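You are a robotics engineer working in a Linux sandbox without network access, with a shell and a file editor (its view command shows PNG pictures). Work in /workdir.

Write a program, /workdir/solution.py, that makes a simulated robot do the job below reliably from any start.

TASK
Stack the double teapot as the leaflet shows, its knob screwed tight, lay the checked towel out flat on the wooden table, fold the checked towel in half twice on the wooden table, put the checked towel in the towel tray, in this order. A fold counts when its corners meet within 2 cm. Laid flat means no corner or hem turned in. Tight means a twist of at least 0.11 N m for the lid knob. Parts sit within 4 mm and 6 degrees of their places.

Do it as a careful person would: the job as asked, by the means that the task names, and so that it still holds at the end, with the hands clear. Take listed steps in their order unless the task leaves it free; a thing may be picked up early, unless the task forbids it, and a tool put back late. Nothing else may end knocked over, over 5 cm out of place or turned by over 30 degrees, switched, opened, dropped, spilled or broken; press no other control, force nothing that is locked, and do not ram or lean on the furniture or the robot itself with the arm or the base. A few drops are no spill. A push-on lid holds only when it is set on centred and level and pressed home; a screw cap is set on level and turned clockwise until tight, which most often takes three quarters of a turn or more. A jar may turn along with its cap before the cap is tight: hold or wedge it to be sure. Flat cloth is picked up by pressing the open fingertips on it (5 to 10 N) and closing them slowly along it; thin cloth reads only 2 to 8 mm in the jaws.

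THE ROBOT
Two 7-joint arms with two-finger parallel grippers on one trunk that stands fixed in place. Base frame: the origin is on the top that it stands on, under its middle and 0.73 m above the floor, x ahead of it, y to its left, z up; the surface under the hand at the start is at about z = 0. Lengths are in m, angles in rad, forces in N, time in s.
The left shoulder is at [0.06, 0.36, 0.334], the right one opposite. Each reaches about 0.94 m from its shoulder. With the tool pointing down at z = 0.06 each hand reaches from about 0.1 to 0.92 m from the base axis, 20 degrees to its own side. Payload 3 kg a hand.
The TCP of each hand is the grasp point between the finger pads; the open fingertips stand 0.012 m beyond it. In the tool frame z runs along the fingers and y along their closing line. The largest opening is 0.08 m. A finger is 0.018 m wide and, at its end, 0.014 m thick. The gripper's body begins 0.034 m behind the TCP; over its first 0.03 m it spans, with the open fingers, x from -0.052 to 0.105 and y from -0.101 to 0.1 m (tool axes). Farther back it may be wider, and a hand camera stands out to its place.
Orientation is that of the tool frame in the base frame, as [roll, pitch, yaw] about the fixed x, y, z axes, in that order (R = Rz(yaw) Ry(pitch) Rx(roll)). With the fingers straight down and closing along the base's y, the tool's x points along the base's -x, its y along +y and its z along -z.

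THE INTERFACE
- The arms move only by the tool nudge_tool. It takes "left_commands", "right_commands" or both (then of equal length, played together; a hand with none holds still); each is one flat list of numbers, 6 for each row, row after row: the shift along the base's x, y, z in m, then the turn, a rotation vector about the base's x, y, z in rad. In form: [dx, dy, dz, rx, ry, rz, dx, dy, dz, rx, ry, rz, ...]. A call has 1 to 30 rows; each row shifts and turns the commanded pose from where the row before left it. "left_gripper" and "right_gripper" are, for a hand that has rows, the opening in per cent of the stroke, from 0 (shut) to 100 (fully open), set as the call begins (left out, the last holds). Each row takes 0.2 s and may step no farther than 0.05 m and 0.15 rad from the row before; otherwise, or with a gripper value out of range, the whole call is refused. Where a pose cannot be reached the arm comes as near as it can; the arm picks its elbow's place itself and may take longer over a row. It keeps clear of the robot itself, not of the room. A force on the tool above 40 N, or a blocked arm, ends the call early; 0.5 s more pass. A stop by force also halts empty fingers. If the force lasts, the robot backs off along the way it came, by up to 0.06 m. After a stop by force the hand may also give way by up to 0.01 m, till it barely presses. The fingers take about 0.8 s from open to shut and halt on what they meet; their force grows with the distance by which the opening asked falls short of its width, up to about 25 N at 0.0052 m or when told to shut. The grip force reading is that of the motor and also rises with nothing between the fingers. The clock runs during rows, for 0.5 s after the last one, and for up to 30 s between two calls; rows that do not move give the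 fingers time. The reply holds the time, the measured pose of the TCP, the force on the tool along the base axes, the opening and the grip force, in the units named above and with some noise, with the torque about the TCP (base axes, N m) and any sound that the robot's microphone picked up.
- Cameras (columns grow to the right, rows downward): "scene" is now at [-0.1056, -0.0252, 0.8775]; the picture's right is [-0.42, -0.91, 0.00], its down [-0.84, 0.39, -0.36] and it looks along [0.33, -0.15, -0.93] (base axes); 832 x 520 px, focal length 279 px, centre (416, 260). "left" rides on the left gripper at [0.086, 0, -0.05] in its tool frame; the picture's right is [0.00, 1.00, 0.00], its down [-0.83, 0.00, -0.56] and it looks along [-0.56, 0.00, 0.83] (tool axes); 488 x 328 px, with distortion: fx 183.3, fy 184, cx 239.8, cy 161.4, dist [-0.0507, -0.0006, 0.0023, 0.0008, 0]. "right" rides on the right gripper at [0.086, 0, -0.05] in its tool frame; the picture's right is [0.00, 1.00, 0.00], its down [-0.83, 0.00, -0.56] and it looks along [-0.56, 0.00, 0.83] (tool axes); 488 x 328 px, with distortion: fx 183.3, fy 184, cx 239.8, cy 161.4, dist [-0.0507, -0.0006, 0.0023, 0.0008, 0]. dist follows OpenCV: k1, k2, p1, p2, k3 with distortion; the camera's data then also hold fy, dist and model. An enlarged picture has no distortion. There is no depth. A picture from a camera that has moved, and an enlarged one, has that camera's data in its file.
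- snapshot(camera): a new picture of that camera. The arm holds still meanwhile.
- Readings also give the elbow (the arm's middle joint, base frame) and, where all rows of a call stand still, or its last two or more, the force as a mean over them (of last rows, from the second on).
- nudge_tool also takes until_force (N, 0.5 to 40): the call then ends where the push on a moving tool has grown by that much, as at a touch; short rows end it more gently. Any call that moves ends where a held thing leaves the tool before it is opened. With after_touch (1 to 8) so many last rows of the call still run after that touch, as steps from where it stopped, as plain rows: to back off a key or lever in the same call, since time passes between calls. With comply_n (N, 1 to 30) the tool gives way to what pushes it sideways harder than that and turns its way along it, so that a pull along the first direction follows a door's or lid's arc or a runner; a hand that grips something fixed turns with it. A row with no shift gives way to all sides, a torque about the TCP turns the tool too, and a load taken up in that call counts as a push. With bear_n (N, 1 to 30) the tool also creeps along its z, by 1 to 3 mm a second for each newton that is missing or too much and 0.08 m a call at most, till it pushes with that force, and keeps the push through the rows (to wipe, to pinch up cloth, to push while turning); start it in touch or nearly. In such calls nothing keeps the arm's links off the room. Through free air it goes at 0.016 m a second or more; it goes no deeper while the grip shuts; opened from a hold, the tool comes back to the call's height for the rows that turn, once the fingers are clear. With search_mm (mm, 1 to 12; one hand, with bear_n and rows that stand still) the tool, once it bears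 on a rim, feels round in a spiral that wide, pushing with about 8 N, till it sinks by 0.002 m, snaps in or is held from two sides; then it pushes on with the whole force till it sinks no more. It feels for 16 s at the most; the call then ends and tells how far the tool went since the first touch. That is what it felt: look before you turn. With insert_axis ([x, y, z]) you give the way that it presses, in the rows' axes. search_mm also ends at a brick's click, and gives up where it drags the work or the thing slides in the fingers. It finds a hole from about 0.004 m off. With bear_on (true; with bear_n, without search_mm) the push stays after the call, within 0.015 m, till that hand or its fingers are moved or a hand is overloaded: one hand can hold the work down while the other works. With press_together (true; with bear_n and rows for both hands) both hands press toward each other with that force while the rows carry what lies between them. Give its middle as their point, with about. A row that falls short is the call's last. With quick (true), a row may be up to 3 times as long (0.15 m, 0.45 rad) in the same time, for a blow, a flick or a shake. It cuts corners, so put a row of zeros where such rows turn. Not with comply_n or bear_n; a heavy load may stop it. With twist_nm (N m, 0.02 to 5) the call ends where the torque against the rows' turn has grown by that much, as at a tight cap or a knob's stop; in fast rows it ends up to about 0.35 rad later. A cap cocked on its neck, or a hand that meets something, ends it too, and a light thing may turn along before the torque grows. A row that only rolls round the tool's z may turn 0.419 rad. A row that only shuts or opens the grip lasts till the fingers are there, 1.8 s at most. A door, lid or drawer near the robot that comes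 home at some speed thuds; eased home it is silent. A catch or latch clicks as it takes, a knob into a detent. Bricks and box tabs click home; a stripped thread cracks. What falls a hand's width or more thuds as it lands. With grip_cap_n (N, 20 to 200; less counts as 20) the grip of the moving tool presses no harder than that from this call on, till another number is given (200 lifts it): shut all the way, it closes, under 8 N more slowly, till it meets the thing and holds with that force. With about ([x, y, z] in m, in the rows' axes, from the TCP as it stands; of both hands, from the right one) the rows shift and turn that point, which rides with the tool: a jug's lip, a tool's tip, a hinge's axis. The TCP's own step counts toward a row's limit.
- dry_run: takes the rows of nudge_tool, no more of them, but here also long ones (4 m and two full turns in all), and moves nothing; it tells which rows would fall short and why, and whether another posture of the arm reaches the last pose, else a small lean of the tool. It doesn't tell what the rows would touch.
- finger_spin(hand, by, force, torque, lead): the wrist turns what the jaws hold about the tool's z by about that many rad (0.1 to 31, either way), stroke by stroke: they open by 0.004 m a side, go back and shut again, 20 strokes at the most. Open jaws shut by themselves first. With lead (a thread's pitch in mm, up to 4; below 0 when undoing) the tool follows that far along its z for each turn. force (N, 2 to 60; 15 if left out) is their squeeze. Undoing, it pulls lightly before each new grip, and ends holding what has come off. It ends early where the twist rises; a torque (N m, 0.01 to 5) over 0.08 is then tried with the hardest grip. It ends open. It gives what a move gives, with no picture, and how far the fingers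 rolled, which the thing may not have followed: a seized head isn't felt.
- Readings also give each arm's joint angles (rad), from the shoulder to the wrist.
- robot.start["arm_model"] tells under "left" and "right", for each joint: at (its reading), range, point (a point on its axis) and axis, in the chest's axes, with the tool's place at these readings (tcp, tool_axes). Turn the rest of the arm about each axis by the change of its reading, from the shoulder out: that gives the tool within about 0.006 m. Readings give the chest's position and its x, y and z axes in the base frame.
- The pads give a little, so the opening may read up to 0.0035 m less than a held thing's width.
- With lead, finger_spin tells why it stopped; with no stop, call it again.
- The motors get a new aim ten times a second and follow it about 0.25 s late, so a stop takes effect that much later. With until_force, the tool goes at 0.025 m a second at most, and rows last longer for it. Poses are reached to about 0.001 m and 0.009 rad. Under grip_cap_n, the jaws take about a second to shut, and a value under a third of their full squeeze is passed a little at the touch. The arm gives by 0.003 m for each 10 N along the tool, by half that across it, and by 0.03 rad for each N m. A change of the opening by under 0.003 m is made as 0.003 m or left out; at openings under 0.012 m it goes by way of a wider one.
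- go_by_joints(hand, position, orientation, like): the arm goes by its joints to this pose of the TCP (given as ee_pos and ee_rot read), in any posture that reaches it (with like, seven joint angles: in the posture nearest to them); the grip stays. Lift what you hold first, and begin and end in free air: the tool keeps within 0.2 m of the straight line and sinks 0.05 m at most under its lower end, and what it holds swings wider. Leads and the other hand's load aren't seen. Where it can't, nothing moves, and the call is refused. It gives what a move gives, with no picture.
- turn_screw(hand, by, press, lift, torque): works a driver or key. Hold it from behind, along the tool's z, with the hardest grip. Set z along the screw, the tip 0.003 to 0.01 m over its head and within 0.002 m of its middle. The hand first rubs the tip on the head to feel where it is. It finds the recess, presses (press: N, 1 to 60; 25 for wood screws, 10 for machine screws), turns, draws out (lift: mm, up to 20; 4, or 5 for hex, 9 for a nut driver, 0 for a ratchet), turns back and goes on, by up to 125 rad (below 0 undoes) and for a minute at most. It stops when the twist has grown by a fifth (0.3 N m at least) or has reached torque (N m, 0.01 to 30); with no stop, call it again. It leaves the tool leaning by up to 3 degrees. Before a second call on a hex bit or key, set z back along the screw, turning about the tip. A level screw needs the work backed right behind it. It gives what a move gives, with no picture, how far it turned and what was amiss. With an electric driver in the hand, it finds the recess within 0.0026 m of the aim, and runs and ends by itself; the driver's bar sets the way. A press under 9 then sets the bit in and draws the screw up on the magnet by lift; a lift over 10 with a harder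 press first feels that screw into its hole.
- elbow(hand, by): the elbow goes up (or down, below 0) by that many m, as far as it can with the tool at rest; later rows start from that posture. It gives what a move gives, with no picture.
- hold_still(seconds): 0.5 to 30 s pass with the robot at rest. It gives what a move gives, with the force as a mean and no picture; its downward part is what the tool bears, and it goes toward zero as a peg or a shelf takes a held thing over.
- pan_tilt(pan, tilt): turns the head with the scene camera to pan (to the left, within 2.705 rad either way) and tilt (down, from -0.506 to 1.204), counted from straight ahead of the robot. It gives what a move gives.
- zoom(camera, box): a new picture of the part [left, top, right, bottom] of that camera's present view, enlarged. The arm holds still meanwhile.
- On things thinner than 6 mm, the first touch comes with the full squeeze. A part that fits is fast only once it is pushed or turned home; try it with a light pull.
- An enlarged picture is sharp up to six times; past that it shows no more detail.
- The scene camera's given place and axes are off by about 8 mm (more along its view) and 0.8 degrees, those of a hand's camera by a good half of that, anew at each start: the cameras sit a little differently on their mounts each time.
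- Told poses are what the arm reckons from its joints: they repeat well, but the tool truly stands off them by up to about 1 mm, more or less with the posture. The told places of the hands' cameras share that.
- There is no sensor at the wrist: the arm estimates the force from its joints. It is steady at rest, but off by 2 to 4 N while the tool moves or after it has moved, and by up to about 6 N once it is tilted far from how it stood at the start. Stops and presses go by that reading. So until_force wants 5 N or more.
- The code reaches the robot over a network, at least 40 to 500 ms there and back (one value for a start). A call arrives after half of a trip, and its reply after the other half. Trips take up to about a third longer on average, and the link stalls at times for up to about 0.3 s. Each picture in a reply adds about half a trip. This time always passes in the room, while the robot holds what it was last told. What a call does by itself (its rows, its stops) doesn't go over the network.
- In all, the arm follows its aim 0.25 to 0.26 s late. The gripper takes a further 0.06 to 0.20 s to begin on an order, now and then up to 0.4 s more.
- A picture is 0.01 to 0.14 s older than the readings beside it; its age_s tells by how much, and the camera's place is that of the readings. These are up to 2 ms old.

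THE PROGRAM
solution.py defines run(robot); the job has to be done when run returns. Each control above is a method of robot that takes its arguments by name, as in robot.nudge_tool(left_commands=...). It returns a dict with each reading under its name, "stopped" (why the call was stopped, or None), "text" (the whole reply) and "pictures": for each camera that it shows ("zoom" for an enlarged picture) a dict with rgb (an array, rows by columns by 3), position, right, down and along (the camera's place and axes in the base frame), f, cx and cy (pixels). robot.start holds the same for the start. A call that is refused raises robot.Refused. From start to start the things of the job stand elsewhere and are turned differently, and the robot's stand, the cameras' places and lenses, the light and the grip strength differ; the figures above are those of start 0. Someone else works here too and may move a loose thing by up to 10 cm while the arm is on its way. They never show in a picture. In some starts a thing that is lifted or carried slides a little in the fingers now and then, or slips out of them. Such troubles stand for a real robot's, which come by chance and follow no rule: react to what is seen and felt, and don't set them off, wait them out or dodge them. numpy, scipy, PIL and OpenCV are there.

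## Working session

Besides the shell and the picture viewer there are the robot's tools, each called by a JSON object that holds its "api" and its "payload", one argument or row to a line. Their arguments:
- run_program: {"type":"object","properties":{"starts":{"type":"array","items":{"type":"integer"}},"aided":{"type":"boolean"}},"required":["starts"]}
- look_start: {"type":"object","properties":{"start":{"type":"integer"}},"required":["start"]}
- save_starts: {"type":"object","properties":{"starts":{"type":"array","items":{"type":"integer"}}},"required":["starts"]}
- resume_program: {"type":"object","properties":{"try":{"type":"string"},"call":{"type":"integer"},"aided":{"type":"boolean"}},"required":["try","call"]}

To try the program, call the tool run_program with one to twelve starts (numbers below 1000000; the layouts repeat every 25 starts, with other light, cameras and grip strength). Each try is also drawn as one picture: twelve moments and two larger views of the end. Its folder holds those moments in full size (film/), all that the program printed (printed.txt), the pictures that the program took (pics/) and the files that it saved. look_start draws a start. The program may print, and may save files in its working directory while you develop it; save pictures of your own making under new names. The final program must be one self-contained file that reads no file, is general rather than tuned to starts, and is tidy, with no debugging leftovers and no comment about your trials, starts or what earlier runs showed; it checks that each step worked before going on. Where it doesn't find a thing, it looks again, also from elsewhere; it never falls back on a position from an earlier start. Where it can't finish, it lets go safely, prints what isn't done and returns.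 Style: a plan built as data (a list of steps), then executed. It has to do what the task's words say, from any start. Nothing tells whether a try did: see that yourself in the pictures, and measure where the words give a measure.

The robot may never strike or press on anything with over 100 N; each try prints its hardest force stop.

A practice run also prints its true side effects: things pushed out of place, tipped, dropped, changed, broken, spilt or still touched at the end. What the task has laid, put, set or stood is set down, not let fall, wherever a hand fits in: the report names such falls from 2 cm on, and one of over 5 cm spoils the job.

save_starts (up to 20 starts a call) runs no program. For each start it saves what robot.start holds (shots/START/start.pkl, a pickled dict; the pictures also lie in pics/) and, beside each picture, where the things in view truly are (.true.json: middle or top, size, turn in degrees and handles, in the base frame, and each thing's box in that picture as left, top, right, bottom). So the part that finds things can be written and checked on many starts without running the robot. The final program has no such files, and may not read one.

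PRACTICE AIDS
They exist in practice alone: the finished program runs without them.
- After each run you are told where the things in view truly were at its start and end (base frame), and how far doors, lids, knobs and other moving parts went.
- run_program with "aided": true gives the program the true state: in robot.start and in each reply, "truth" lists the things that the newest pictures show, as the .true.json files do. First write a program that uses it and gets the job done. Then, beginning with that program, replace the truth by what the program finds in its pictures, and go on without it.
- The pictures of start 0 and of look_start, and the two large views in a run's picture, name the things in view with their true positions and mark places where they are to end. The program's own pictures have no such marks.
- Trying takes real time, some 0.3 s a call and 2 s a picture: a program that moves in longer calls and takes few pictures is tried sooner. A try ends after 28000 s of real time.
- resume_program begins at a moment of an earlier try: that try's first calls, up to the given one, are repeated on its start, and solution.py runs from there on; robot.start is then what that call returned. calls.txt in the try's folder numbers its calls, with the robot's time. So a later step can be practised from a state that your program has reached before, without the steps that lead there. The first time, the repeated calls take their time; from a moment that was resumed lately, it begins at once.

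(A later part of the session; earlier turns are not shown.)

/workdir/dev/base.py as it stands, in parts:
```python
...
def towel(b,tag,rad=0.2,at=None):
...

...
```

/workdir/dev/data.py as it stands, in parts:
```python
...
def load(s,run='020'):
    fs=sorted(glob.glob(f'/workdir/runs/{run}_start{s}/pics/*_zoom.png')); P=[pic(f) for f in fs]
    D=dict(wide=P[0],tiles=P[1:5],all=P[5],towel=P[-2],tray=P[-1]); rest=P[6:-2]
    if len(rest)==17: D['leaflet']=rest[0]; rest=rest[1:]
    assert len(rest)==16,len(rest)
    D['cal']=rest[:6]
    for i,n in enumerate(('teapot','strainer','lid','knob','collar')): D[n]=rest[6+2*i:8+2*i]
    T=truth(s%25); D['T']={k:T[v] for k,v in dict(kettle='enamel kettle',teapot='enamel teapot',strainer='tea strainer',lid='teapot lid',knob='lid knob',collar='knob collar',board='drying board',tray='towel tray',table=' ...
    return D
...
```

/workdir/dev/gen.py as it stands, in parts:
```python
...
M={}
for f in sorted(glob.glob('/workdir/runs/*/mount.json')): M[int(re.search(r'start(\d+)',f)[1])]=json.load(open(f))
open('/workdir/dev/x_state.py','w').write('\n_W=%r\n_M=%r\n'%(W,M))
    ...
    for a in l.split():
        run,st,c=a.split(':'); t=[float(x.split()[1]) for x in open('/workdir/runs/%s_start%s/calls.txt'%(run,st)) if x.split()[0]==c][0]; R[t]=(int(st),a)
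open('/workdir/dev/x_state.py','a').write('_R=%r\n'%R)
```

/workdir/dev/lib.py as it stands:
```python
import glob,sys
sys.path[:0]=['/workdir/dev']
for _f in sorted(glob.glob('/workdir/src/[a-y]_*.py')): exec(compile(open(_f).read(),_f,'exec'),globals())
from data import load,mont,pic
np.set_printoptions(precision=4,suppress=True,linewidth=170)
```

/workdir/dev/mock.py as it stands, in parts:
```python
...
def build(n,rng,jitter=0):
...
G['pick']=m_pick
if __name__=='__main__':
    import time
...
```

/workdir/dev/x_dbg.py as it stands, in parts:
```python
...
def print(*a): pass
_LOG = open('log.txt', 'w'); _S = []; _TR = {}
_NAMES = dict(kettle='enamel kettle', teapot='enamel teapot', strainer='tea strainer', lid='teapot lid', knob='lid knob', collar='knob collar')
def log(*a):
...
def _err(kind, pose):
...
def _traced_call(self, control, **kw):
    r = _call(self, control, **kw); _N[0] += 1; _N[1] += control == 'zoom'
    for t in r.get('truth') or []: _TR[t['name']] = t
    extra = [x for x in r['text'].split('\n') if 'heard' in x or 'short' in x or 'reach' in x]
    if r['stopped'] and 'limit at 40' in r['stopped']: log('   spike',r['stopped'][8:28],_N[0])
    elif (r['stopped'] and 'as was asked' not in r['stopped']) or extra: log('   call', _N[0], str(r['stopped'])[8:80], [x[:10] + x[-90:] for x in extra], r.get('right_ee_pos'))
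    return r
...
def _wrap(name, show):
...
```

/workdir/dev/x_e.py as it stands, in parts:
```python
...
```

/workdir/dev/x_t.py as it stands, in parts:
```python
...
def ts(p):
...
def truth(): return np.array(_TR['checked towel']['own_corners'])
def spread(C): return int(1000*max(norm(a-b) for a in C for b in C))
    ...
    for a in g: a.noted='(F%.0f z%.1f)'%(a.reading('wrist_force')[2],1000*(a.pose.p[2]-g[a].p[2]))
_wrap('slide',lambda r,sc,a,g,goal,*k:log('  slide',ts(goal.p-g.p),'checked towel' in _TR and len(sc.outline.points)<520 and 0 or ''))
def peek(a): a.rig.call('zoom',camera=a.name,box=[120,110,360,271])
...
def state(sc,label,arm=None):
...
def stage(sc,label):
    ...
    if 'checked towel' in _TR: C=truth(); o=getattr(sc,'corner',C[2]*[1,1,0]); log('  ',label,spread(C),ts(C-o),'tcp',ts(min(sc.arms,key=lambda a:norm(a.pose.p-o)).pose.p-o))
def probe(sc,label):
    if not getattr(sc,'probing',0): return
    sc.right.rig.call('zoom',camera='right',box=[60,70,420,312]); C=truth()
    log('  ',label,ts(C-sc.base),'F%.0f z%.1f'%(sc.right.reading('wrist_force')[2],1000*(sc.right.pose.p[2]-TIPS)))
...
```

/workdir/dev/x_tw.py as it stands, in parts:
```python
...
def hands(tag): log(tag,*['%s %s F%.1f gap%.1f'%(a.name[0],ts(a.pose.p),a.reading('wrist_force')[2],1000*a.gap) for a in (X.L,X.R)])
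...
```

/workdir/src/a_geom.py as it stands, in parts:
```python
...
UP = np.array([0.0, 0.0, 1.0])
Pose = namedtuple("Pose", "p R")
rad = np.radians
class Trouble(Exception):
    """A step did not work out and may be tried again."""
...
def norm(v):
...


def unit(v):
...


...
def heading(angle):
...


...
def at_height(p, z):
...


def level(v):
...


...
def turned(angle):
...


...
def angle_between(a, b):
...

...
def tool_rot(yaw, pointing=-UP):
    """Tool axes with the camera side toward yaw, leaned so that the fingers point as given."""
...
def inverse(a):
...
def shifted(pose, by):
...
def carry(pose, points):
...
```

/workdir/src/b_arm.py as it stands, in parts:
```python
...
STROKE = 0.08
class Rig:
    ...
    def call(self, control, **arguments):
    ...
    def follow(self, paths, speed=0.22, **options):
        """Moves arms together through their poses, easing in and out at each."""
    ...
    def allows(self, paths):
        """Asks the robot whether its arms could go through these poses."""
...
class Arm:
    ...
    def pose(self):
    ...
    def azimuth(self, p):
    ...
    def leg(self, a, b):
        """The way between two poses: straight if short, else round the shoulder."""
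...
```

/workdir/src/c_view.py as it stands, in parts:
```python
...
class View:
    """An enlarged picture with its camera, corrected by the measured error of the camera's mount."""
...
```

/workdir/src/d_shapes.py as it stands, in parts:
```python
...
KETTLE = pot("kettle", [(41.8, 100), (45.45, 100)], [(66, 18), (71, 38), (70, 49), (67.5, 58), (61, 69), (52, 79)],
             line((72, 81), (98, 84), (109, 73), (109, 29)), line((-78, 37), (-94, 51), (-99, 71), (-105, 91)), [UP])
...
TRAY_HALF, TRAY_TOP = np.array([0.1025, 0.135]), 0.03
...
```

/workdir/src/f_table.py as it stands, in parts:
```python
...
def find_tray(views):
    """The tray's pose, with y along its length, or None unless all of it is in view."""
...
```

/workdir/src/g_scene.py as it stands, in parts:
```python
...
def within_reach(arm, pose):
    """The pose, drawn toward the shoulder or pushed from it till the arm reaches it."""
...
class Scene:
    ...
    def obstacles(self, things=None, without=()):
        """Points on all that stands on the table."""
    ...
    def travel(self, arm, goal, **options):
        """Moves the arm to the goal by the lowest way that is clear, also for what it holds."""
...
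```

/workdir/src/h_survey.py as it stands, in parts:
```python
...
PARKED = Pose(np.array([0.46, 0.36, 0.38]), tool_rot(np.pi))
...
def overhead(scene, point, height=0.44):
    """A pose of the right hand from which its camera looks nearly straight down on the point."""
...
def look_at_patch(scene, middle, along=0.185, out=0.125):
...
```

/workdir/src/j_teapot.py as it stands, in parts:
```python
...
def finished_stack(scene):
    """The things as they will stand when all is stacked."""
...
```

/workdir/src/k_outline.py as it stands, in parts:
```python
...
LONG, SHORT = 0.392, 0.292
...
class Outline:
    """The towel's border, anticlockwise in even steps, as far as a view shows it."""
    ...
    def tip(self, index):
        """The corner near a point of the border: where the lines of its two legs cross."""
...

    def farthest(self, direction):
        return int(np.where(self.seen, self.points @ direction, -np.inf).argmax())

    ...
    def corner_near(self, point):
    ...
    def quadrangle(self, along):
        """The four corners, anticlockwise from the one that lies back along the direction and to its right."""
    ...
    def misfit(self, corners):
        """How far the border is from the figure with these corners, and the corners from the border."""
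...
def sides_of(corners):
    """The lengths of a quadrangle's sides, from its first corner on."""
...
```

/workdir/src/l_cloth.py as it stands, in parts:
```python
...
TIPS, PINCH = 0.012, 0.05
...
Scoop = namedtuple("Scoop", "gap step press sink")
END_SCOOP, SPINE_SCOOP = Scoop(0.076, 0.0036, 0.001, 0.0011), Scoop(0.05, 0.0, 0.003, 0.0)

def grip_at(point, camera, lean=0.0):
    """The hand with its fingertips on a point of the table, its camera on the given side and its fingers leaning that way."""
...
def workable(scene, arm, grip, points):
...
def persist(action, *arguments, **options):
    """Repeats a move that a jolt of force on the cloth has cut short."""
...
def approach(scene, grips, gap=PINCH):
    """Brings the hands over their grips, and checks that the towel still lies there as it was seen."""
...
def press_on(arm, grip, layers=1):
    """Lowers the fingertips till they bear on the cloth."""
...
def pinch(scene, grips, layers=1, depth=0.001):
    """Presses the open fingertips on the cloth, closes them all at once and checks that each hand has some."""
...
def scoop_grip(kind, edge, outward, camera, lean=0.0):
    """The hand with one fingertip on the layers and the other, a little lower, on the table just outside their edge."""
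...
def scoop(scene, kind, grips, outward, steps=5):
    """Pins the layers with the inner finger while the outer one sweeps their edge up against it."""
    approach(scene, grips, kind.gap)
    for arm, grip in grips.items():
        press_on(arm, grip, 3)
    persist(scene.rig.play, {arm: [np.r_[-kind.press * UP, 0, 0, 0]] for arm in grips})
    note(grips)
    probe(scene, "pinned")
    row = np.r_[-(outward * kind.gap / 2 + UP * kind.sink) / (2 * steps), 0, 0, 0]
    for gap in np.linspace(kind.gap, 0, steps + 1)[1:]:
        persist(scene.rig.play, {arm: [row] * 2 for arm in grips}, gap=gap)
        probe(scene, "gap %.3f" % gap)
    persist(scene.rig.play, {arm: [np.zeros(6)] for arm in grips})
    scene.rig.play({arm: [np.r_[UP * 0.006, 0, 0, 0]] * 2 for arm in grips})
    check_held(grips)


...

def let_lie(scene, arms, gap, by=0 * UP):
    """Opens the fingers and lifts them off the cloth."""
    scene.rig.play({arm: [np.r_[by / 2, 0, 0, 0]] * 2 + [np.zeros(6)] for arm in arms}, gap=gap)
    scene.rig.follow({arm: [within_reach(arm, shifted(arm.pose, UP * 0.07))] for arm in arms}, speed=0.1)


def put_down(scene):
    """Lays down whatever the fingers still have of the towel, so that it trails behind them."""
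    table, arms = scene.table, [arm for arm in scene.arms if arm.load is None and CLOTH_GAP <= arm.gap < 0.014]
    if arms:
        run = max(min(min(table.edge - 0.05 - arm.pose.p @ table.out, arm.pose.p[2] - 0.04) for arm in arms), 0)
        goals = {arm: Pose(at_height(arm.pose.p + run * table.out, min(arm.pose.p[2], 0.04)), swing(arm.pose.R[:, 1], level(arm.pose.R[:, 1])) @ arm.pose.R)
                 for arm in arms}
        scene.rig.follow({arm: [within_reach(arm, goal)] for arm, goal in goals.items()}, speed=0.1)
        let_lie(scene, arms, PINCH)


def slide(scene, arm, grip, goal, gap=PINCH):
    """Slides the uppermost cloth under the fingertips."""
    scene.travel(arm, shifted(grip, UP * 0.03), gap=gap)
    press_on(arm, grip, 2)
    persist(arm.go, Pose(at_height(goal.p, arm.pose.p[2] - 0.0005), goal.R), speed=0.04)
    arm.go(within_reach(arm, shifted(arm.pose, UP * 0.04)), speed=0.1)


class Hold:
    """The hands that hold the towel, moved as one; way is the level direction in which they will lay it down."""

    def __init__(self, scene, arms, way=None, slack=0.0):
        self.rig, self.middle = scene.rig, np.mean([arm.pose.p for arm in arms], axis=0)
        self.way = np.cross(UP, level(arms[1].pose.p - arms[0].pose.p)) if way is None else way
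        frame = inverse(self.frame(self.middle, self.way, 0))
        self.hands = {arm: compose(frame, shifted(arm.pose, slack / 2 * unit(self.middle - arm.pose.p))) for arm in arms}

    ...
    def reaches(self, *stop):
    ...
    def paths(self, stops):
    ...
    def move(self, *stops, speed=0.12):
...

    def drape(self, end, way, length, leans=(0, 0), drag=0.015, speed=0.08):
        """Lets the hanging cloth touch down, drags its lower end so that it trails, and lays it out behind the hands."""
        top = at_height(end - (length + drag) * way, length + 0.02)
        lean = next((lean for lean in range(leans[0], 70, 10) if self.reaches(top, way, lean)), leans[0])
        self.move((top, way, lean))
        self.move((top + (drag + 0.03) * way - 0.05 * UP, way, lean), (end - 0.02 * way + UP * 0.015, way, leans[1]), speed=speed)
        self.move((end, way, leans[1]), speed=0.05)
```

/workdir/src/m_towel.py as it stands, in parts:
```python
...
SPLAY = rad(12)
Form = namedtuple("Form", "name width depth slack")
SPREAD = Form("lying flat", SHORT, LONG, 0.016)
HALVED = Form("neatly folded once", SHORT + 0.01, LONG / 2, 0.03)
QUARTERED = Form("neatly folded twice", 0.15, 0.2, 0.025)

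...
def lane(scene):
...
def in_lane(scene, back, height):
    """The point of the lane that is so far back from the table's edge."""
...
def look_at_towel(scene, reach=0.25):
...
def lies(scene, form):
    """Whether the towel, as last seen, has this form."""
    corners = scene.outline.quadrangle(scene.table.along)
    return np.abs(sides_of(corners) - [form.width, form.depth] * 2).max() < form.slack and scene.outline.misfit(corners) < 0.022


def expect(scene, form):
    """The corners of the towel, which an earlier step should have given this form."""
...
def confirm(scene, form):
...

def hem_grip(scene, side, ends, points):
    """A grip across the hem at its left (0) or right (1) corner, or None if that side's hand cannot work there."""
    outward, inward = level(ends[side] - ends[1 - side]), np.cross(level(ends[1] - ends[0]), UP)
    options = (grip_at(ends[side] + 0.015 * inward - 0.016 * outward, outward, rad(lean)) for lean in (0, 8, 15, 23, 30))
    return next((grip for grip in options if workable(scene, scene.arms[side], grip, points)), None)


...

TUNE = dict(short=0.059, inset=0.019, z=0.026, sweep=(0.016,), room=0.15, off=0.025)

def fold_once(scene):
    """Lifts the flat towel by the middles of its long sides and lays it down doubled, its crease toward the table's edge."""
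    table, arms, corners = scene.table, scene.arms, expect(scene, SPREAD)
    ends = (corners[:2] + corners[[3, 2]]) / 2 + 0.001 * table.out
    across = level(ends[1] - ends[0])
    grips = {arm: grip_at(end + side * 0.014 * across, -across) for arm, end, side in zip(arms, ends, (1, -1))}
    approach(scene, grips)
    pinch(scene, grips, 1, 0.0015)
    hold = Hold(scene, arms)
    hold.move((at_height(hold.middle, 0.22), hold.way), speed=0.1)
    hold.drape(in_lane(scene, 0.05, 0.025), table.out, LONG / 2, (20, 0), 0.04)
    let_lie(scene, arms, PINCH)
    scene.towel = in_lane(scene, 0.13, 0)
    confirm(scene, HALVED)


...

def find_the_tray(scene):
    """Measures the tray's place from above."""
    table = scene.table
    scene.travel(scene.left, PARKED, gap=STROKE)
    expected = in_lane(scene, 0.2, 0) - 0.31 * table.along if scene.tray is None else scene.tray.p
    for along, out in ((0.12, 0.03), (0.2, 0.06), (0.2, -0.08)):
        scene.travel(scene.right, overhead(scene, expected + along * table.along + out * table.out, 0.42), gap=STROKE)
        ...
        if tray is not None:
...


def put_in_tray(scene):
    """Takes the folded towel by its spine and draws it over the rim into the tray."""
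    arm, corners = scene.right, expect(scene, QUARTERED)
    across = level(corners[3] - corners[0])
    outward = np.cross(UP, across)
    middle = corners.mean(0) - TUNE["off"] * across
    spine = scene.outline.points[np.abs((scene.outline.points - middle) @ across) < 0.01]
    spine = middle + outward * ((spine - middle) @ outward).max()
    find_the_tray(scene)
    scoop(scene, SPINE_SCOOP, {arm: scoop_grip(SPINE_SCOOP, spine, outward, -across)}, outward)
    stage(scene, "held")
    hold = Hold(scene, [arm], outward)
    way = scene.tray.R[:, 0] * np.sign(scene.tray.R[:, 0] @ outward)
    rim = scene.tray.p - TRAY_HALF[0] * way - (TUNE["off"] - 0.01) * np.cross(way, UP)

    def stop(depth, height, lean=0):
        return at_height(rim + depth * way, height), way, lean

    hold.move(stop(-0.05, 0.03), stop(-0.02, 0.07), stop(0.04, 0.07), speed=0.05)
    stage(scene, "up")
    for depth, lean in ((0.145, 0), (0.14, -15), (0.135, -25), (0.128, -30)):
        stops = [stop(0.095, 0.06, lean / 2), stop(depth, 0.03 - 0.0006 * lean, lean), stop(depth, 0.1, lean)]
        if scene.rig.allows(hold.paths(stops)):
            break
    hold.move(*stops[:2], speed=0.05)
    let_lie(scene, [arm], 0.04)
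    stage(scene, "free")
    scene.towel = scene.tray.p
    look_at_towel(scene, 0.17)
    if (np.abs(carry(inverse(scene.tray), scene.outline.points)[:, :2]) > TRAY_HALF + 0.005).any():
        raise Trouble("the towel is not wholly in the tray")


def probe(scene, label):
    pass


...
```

{"api": "resume_program", "payload": {
  "try": "095_start13",
  "call": 29,
  "aided": true
}}

```text
start 13: the program ran to its end; ended at 88 s after 13 calls; force stops 2, the hardest at 40 N; side effects: none; picture: runs/099_start13/film.png
truly, at the start (base frame, m): enamel kettle middle [0.523, -0.28, 0.06], turned 45.0 degrees; enamel teapot middle [0.641, -0.428, 0.05], turned 97.0 degrees; tea strainer middle [0.803, -0.372, 0.028], turned -105.0 degrees; teapot lid middle [0.724, -0.264, 0.03], turned -63.0 degrees; knob collar middle [0.405, -0.215, 0.004], turned -166.0 degrees; lid knob middle [0.58, -0.052, 0.01], turned 168.0 degrees; checked towel middle [0.299, -0.07, 0.01], its own corners [[0.485, -0.042, 0.001], [0.267, 0.128, 0.001], [0.297, -0.078, 0.013], [0.314, -0.275, 0.002]], 59% lying open; wooden table top [0.23, -0.216, 0.0], turned 135.0 degrees; towel tray top [0.152, 0.16, 0.004], turned 137.0 degrees; drying board middle [0.587, -0.304, 0.005], turned 135.0 degrees; teapot leaflet middle [0.468, -0.605, 0.133], turned 139.0 degrees
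truly, at the end (base frame, m): enamel kettle middle [0.523, -0.28, 0.06], turned 45.0 degrees; enamel teapot middle [0.641, -0.428, 0.05], turned 97.0 degrees; tea strainer middle [0.803, -0.372, 0.028], turned -105.0 degrees; teapot lid middle [0.724, -0.264, 0.03], turned -63.0 degrees; knob collar middle [0.405, -0.215, 0.004], turned -166.0 degrees; lid knob middle [0.58, -0.052, 0.01], turned 168.0 degrees; checked towel middle [0.338, -0.082, 0.001], its own corners [[0.357, 0.172, 0.001], [0.101, -0.121, 0.001], [0.311, -0.323, 0.001], [0.572, -0.027, 0.001]], 100% lying open; wooden table top [0.23, -0.216, 0.0], turned 135.0 degrees; towel tray top [0.152, 0.16, 0.004], turned 137.0 degrees; towel tray middle [0.152, 0.16, 0.015], turned 137.0 degrees; drying board middle [0.587, -0.304, 0.005], turned 135.0 degrees
```

```bash
cd /workdir && ./lg 098 150; ./lg 099 150; C=4 dev/last 4 0.8 098 099
```

```text
-- 098_start6
71 from 095:6:29
74 low [[-15,0,5],[4,12,1]] sides [364 290 375 268] 0.021
76 open [[-13,15,1],[17,7,1]] sides [389 289 389 279] 0.012
79 up [[-14,15,1],[18,8,1]] sides [389 289 389 279] 0.012
90 pressed [[-12,9,1],[24,0,1]] sides [395 289 392 285] 0.008
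-- 099_start13
70 from 095:13:29
72 low [[-20,16,16],[15,0,6]] sides [381 291 362 285] 0.02
75 open [[-25,-5,5],[16,-8,2]] sides [385 291 378 290] 0.017
77 up [[-26,-4,2],[16,-8,2]] sides [388 291 378 291] 0.017
87 pressed [[-25,-14,1],[17,-2,1]] sides [389 291 395 293] 0.01
```

View /workdir/pics/m0.png

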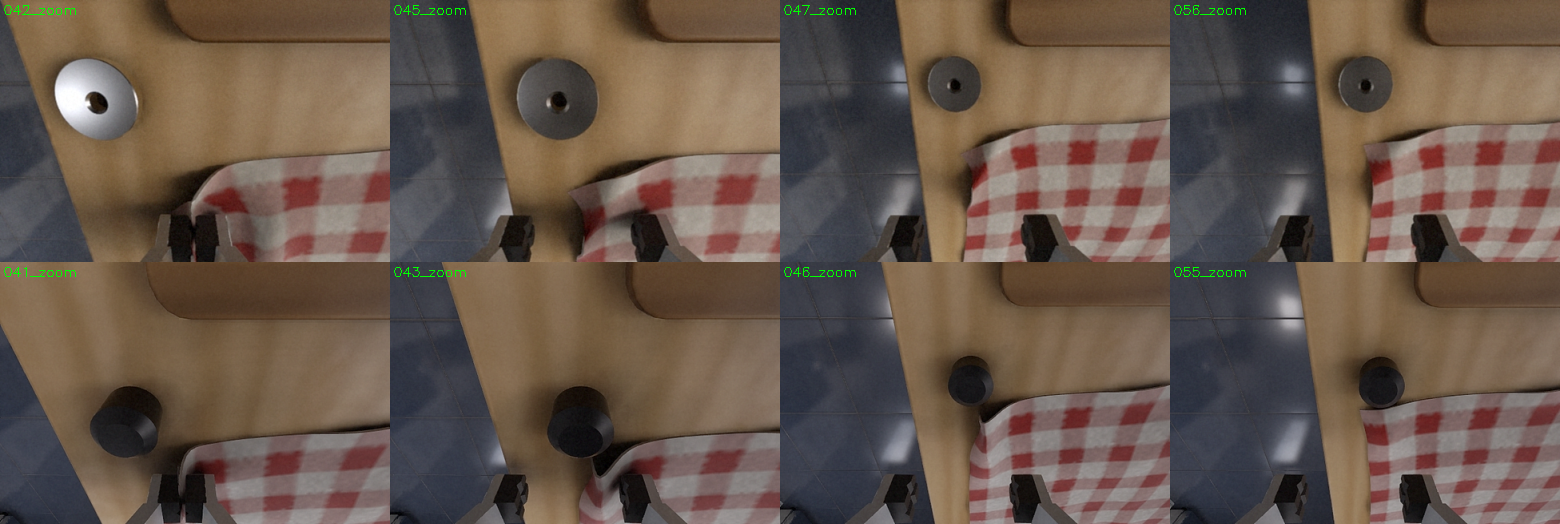

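```bash
cd /workdir && python - <<'E'
p='src/m_towel.py'; s=open(p).read()
i=s.index('def hem_grip'); j=s.index('TUNE = dict')
s=s[:i]+'''def hem_axes(ends, side):
    """At the hem's left (0) or right (1) corner: the direction out along the hem, and that into the towel."""
    return level(ends[side] - ends[1 - side]), np.cross(level(ends[1] - ends[0]), UP)


def hem_grip(scene, side, ends, points, leans=(0, 8), askew=(0, 15, -15, 30, 45)):
    """A grip across the hem at one of its corners, or None if that side's hand cannot work there."""
    outward, inward = hem_axes(ends, side)
    options = (grip_at(ends[side] + 0.015 * inward - 0.016 * outward, turned(rad(angle) * (1 - 2 * side)) @ outward, rad(lean))
               for angle, lean in sorted(itertools.product(askew, leans), key=lambda option: abs(option[0]) + 2 * option[1]))
    return next((grip for grip in options if workable(scene, scene.arms[side], grip, points)), None)


def shift_hem(scene, ends, points):
    """Swings the hem by its left corner and draws it along, till both hands can take it; gives the corners' new places."""
    outward, inward = hem_axes(ends, 0)
    presses = [grip_at(ends[0] + 0.045 * inward - 0.03 * outward, camera) for camera in (outward, -outward)]
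    for angle, pull in sorted(itertools.product(rad(np.arange(-20, 81, 5)), np.arange(0, 0.16, 0.02)), key=lambda move: 0.3 * abs(move[0]) + move[1]):
        def moved(pose, length):
            return Pose(ends[1] + (pose.p + length * outward - ends[1]) @ turned(angle).T, turned(angle) @ pose.R)

        places = [moved(Pose(ends, np.eye(3)), pull - spare).p for spare in (0, 0.02)]
        if places[0][0] @ scene.table.out < scene.table.edge - 0.015 and all(
                hem_grip(scene, side, place, points, (0,), (0, 15)) for place in places for side in (0, 1)):
            for press in presses:
                path = [press, moved(press, 0), moved(press, pull)]
                if all(workable(scene, scene.right, pose, points) for pose in path):
                    slide(scene, scene.right, path)
                    return places[0]
    raise Trouble("the towel's hem is out of reach")


def take_hem(scene):
    """Takes a short side of the towel by its corners."""
    table, outline, points = scene.table, scene.outline, scene.obstacles()
    hems = [outline.quadrangle(table.along)[[3, 2]]] if outline.area > 0.9 * LONG * SHORT else []
    hems = [ends for ends in hems + outline.hems() if level(ends[1] - ends[0]) @ (table.along - table.out) > 0.4]
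    if not hems:
        raise Trouble("no short side of the towel lies open")
    ends = hems[0]
    for _ in range(4):
        grips = [hem_grip(scene, side, ends, points) for side in (0, 1)]
        if None not in grips:
            grips = dict(zip(scene.arms, grips))
            approach(scene, grips)
            return pinch(scene, grips)
        ends = shift_hem(scene, ends, points)
        look_at_towel(scene)
        ends = np.array([scene.outline.corner_near(end) for end in ends])
    raise Trouble("the towel's hem is out of reach")


def lay_flat(scene):
    """Hangs the towel from a short side, lays it out toward the table's edge and pats down what the fingers have creased."""
    table, arms = scene.table, scene.arms
    if scene.towel is None:
        scene.towel = in_lane(scene, 0.2, 0)
    look_at_towel(scene)
    if lies(scene, SPREAD):
        return
    take_hem(scene)
    hold = Hold(scene, arms, slack=0.002)
    halfway = unit(hold.way + table.out)
    hold.move((in_lane(scene, 0.13, 0.2), halfway), (in_lane(scene, 0.06, 0.41), table.out, 10), speed=0.15)
    hold.drape(in_lane(scene, 0.055, 0.018), table.out, LONG - 0.015, 35, speed=0.12)
    creases = {arm: Pose(at_height(arm.pose.p + 0.012 * table.out, TIPS + 0.004), arm.pose.R) for arm in arms}
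    stage(scene, "laid")
    let_lie(scene, arms, PINCH, table.out)
    scene.rig.follow({arm: [shifted(pose, UP * 0.03)] for arm, pose in creases.items()}, gap=0)
    persist(scene.rig.follow, {arm: [pose] for arm, pose in creases.items()}, speed=0.05)
    lift(scene, arms, gap=PINCH)
    scene.towel = in_lane(scene, 0.22, 0)
    confirm(scene, SPREAD)


'''+s[j:]
s=s.replace("LONG / 2, (20, 0), 0.04)","LONG / 2, 20, 0.04)")
i=s.index('def put_in_tray'); j=s.index('def probe')
s=s[:i]+'''def put_in_tray(scene):
    """Takes the folded towel by its spine and draws it over the rim into the tray."""
    arm, corners = scene.right, expect(scene, QUARTERED)
    across = level(corners[3] - corners[0])
    outward = np.cross(UP, across)
    middle = corners.mean(0) - 0.03 * across
    spine = scene.outline.points[np.abs((scene.outline.points - middle) @ across) < 0.01]
    spine = middle + outward * ((spine - middle) @ outward).max()
    scoop(scene, SPINE_SCOOP, {arm: scoop_grip(SPINE_SCOOP, spine, outward, -across)}, outward, 3)
    hold = Hold(scene, [arm], outward)
    way = scene.tray.R[:, 0] * np.sign(scene.tray.R[:, 0] @ outward)
    rim = scene.tray.p - TRAY_HALF[0] * way - 0.02 * np.cross(way, UP)

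    def stop(depth, height):
        return at_height(rim + depth * way, height), way

    hold.move(stop(-0.06, 0.035), stop(-0.04, 0.075), stop(0.02, 0.075), speed=0.05)
    stage(scene, "up")
    for depth in np.arange(0.11, 0.06, -0.01):
        stops = [stop(depth - 0.02, 0.06), stop(depth, 0.032), stop(depth + 0.02, 0.03), stop(depth + 0.01, 0.07)]
        if scene.rig.allows(hold.paths(stops)):
            break
    hold.move(*stops[:2], speed=0.05)
    stage(scene, "in")
    press_on(arm, Pose(at_height(arm.pose.p, 0.018), arm.pose.R), 3)
    let_lie(scene, [arm], 0.04, way)
    scene.towel = scene.tray.p
    scene.outline = Outline(look_at_tray(scene), scene.tray.p, 0.2)
    stage(scene, "free")
    if (np.abs(carry(inverse(scene.tray), scene.outline.points)[:, :2]) > TRAY_HALF + 0.008).any():
        raise Trouble("the towel is not wholly in the tray")


'''+s[j:]
i=s.index('def find_the_tray'); j=s.index('def put_in_tray')
s=s[:i]+'''def look_at_tray(scene, along=0.12, out=0.03):
    table = scene.table
    expected = in_lane(scene, 0.2, 0) - 0.31 * table.along if scene.tray is None else scene.tray.p
    scene.travel(scene.left, PARKED, gap=STROKE)
    scene.travel(scene.right, overhead(scene, expected + along * table.along + out * table.out, 0.42), gap=STROKE)
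    return look_at_patch(scene, expected, 0.26, 0.26)


def find_the_tray(scene):
    """Measures the tray's place from above."""
    for along, out in ((0.12, 0.03), (0.2, 0.06), (0.2, -0.08)):
        tray = find_tray([look_at_tray(scene, along, out)])
        if tray is not None:
            scene.tray = tray
            return
    raise Trouble("the tray is not in view")


'''+s[j:]
s=s.replace("""    spine = middle + outward * ((spine - middle) @ outward).max()
    scoop(""","""    spine = middle + outward * ((spine - middle) @ outward).max()
    find_the_tray(scene)
    scoop(""")
s=s.replace("    let_lie(scene, arms, PINCH)\n    scene.towel = at_height(end - 0.02","    lift(scene, arms)\n    scene.towel = at_height(end - 0.02")
open(p,'w').write(s)

p='src/l_cloth.py'; s=open(p).read()
i=s.index('def let_lie'); j=s.index('def put_down')
s=s[:i]+'''def lift(scene, arms, **options):
    scene.rig.follow({arm: [within_reach(arm, shifted(arm.pose, UP * 0.05))] for arm in arms}, speed=0.1, **options)


def let_lie(scene, arms, gap, way=0 * UP):
    """Opens the fingers and lifts them off the cloth; with a way, only the finger on that side moves."""
    shifts = {arm: level(arm.pose.R[:, 1]) * np.sign(arm.pose.R[:, 1] @ way) * gap / 2 for arm in arms}
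    persist(scene.rig.play, {arm: [np.r_[shift / 3, 0, 0, 0]] * 3 + [np.zeros(6)] for arm, shift in shifts.items()}, gap=gap)
    lift(scene, arms)


'''+s[j:]
i=s.index('def slide'); j=s.index('class Hold')
s=s[:i]+'''def slide(scene, arm, path):
    """Slides the cloth under the fingertips along a path."""
    scene.travel(arm, shifted(path[0], UP * 0.03), gap=PINCH)
    press_on(arm, path[0], 2)
    height = arm.pose.p[2] - 0.0005
    for goal in path[1:]:
        persist(arm.go, Pose(at_height(goal.p, height), goal.R), speed=0.05)
    lift(scene, [arm])


'''+s[j:]
i=s.index('    def drape')
s=s[:i]+'''    def drape(self, end, way, length, least_lean, drag=0.015, speed=0.08):
        """Lets the hanging cloth touch down, drags its lower end so that it trails, and lays it out behind the hands."""
        for spared, lean in itertools.product((0, 0.015, 0.03), range(least_lean, 70, 10)):
            top = at_height(end - (length + drag - spared) * way, length + 0.02)
            stops = [(top, way, lean), (top + (drag + 0.03) * way - 0.05 * UP, way, lean), (at_height(end - 0.02 * way, 0.05), way), (end, way)]
            if self.reaches(*stops[0]) and self.rig.allows(self.paths(stops)):
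                break
        else:
            raise Trouble("the arms have no room to lay the towel out")
        chosen(spared, lean)
        self.move(stops[0])
        self.move(*stops[1:3], speed=speed)
        self.move(stops[3], speed=0.04)


'''
s=s.replace("Scoop(0.076, 0.0036, 0.001, 0.0011), Scoop(0.05, 0.0, 0.003, 0.0)","Scoop(0.076, 0.0036, 0.002, 0.0008), Scoop(0.076, 0.0, 0.002, 0.0)")
s=s.replace("    probe(scene, \"pinned\")\n","").replace("        probe(scene, \"gap %.3f\" % gap)\n","")
open(p,'w').write(s)
p='src/m_towel.py'; s=open(p).read()
s=s.replace("def probe(scene, label):","def chosen(*a):")
open(p,'w').write(s)
p='dev/x_t.py'; s=open(p).read()
s=s.replace("_wrap('slide',lambda r,sc,a,g,goal,*k:log('  slide',ts(goal.p-g.p),'checked towel' in _TR and len(sc.outline.points)<520 and 0 or ''))","_wrap('slide',lambda r,sc,a,p:log('  slide',ts(p[1].p-p[0].p),ts(p[2].p-p[1].p)))")
open(p,'w').write(s)
p='dev/x_dbg.py'; s=open(p).read()
s=s.replace("    for t in r.get('truth') or []:","    if 'right_joint angles' in r: __import__('builtins').print(_N[0],*np.round(np.r_[r['left_joint angles'],r['right_joint angles'],r['left_ee_pos'],r['right_ee_pos'],r['left_elbow'],r['right_elbow'],r['left_finger_gap']*10,r['right_finger_gap']*10,r['left_wrist_force'][2],r['right_wrist_force'][2]],3),file=_JL,flush=True)\n    for t in r.get('truth') or []:")
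s=s.replace("_LOG = open(","_JL = open('joints.txt','w'); _LOG = open(")
s=s.replace("[x[:10] + x[-90:] for x in extra]","[x[:5] + x[x.rfind('(row'):][:75] for x in extra]")
open(p,'w').write(s)
E
cat > dev/t_lay.py <<'E'
from mock import *
for n in range(25):
    b,sc=build(n,np.random.default_rng(0)); sc.things=finished_stack(sc); C=np.array(truth(n)['checked towel']['own_corners'])*[1,1,0]; pts=sc.obstacles(); ends=C[[0,3]]; out=[]; T=sc.table
    f=lambda p:(int(1000*(p@T.along-lane(sc))),int(1000*(p@T.out-T.edge)))
    lib.slide=lambda s,a,p:out.append('slide %s %s %s'%tuple(f(x.p) for x in p))
    try:
        for _ in range(3):
            g=[hem_grip(sc,i,ends,pts) for i in (0,1)]
            if None not in g: break
            ends=shift_hem(sc,ends,pts); out+=[f(e) for e in ends]
        sc.rig.follow({sc.right:[within_reach(sc.right,Pose(sc.things[KETTLE].p+UP*0.3,tool_rot(sc.right.azimuth(sc.things[KETTLE].p)+2)))],sc.left:[PARKED]})
        sc.travel(sc.left,PARKED); sc.travel(sc.right,overhead(sc,in_lane(sc,0.2,0),0.365))
        for a,p in zip(sc.arms[::-1],g[::-1]): sc.travel(a,shifted(p,UP*0.05),gap=0.05)
    except Trouble as t: print(n,out,t); continue
    if out: print(n,*out,[int(np.degrees(angle_between(p.R[:,2],-UP))+.5) for p in g])
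E
cd dev; time python t_lay.py
cat > t_corner.py <<'E'
from lib import *
import json,glob
def picture(run,st,call):
    d='/workdir/runs/%s_start%d'%(run,st); zs=[int(l.split()[0]) for l in open(d+'/calls.txt') if l.split()[-1]=='zoom']; P=sorted(glob.glob(d+'/pics/*_zoom.png'))[-len(zs):]
    f=P[zs.index(call)]; j=json.load(open(f[:-3]+'json')); j['rgb']=cv2.imread(f)[...,::-1].copy(); return j
if __name__=='__main__':
    M={int(f.split('start')[1].split('/')[0]):json.load(open(f)) for f in glob.glob('/workdir/runs/*/mount.json')}
    from truth import truth
    for st in (1,4,5,6,8,11,12,13):
        f=rad(truth(st)['wooden table']['yaw']-90); out,along=heading(f),heading(f-np.pi/2)
        for d in json.load(open('/workdir/runs/095_start%d/data.json'%st))['look']:
            C=np.array(d['C'])/1000@np.array([along,out,UP])
            if norm(C[0]-C[1])<0.3: continue
            o=Outline(View(picture('095',st,d['c']),np.array(M[st][0]),np.array(M[st][1])),C.mean(0),0.35); r=[]
            for c in C:
                i=norm(o.points-c).argmin(); legs=[o.points[(i+side*np.arange(14,40))%len(o.points)] for side in (1,-1)]
                (a,u),(b,v)=[(l.mean(0),unit(l[13:].mean(0)-l[:13].mean(0))) for l in legs]; t=a+u*np.cross(b-a,v)[2]/np.cross(u,v)[2]
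                r.append('%d/%d'%(1000*norm(o.points-t).min(),1000*norm((t-c)[:2])))
            print(st,d['c'],*r,int(1000*norm(C[0]-C[3])),d['top'],end=' | ')
        print()
E
python t_corner.py
```

```text
2 slide (72, -71) (-72, -134) (-114, -65) (-91, -17) (57, -264) [0, 0]
10 slide (69, -134) (-4, -187) (-86, -73) (-67, -22) (101, -257) [0, 0]
16 slide (68, -79) (-68, -158) (-129, -78) (-111, -27) (63, -256) [0, 0]
24 slide (76, -114) (-21, -172) (-86, -71) (-65, -22) (91, -264) [0, 0]
1 54 2/3 1/6 7/5 17/19 281 0.016 | 1 57 2/4 2/5 5/4 18/20 281 0.016 | 
4 34 7/9 2/4 4/3 4/0 292 0.013 | 4 51 5/8 0/4 2/2 5/1 294 0.011 | 4 68 0/12 1/5 4/2 4/1 292 0.011 | 4 71 0/11 1/4 3/1 5/0 292 0.011 | 
5 21 1/6 2/6 4/3 4/6 292 0.01 | 
6 35 1/4 0/5 6/4 24/19 280 0.012 | 6 38 1/4 1/2 6/4 21/16 280 0.012 | 
8 40 5/2 2/4 0/33 4/25 249 0.028 | 8 43 3/4 1/4 1/35 5/24 249 0.028 | 8 62 1/4 1/4 0/3 13/30 260 0.021 | 8 65 1/6 2/5 0/3 13/29 260 0.021 | 8 83 4/2 2/3 0/4 1/57 256 0.02 | 
11 34 5/4 1/3 5/5 4/5 293 0.013 | 
12 22 2/5 1/7 5/3 17/15 289 0.014 | 
13 35 0/5 3/4 3/3 0/21 292 0.01 | 13 38 1/3 2/5 5/3 2/20 292 0.01 | 13 56 5/4 0/6 4/1 3/4 290 0.011 | 13 59 2/2 2/5 4/2 4/5 290 0.011 | 13 77 8/4 3/4 3/1 4/16 289 0.013 | 
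real	0m10.265s
user	0m9.709s
sys	0m0.300s
```

```bash
cd /workdir && python - <<'E'
p='src/k_outline.py'; s=open(p).read()
i=s.index('    def tip'); j=s.index('    def farthest')
s=s[:i]+'''    def tip(self, index, near=4, far=20):
        """The corner near a point of the border: where the lines of its two legs, from near to far steps off, cross."""
        legs = [np.array_split(self.points[(index + side * np.arange(near, far)) % len(self.points)], 2) for side in (1, -1)]
        (a, u), (b, v) = [(np.vstack(leg).mean(0), unit(leg[1].mean(0) - leg[0].mean(0))) for leg in legs]
        crossing = np.cross(u, v)[2]
        return a + u * np.cross(b - a, v)[2] / crossing if crossing > 0.5 else self.points[index]

    def blunt(self, corner):
        """How much of a corner is missing."""
        return norm(self.points - self.tip(norm(self.points - corner).argmin(), 14, 40)).min()

'''+s[j:]
open(p,'w').write(s)
p='src/m_towel.py'; s=open(p).read()
s=s.replace('"name width depth slack")','"name width depth slack bluntness")').replace("LONG, 0.016)","LONG, 0.016, 0.012)").replace("LONG / 2, 0.03)","LONG / 2, 0.03, 0.03)").replace("0.15, 0.2, 0.025)","0.15, 0.2, 0.025, 0.03)")
s=s.replace("""    return np.abs(sides_of(corners) - [form.width, form.depth] * 2).max() < form.slack and scene.outline.misfit(corners) < 0.022
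""","""    return (np.abs(sides_of(corners) - [form.width, form.depth] * 2).max() < form.slack and scene.outline.misfit(corners) < 0.024
            and max(map(scene.outline.blunt, corners)) < form.bluntness)
""")
open(p,'w').write(s)
E
cat > dev/x_whole.py <<'E'
import json
_D={}
def rec(sc,label,**k):
    if 'checked towel' not in _TR: return
    T=sc.table; B=np.array([T.along,T.out,UP]).T; f=lambda p:np.round(1000*np.asarray(p)@B,1).tolist()
    _D.setdefault(label,[]).append(dict(C=f(truth()),top=_TR['checked towel']['top_z'],l=f(sc.left.pose.p),r=f(sc.right.pose.p),g=[sc.left.gap,sc.right.gap],c=_N[0],t=sc.rig.state['t'],**{a:f(b) for a,b in k.items()})); json.dump(_D,open('data.json','w'))
def stage(sc,label):
    if label!='free': sc.right.rig.call('zoom',camera='right',box=[0,0,488,328])
    rec(sc,label)
    if label=='free': C=truth(); log('  TRAY',spread(C),ts(C-C[2]*[1,1,0]),_TR['checked towel']['top_z'],'c%d'%_N[0])
def seen(sc,corner): sc.corner=corner; rec(sc,'seen',corner=corner)
def chosen(spared,lean):
    if spared or lean not in (20,35,45): log('  drape',spared,lean)
_wrap('scoop',lambda r,sc,k,*a:stage(sc,'held' if k is END_SCOOP else 'spine'))
_wrap('look_at_towel',lambda r,sc,*a:rec(sc,'look',quad=r))
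def _surveyed(r,sc):
    json.dump([sc.right.mount.tolist(),sc.right.wood.tolist()],open('mount.json','w'))
    bad=[k.name+_err(k,p) for k,p in sc.things.items() if _NAMES[k.name] in _TR and norm(carry(p,k.centre)-_TR[_NAMES[k.name]]['centre'])>0.012]
    if bad: log('  survey',*bad)
_wrap('survey',_surveyed)
_trouble_with2=trouble_with; _T=[0]
class Stop(Exception): pass
def trouble_with(scene,name,action,*a):
    t=_trouble_with2(scene,name,action,*a)
    if t is not None and ('towel' in name):
        _T[0]+=1
        if _T[0]>4: raise Stop
    return t
_run=run
def run(robot):
    try: _run(robot)
    except Stop: pass
E
cat > sm <<'E'
#!/bin/bash
# sm RUN [width]: compact logs
/workdir/lg $1 ${2:-140} | grep -v "spike" | sed 's/ (F[-0-9]* z[-0-9.]*)//g; s/ the towel out flat//; s/the towel //g; s/ open \([0-9.]*\) top / o\1 t/; s/  */ /g; s/ok the c[0-9]* that.*tight c/STACK c/; s/ok things.* screw c/STACK c/;s/TROUBLE/!!/; s/ hem \[[-0-9,]*\]//; s/see 0\./see ./' | grep -v "^[0-9]* ok [a-z]* c[0-9]*$" | awk '/^--/{printf "\n%s: ",substr($2,10); next}{sub(/^[0-9]+ /,""); printf "%s; ",$0}'; echo
E
chmod +x sm; : > dev/x_e.py; ./mx dev/x_whole.py
```

```text
(no output)
```

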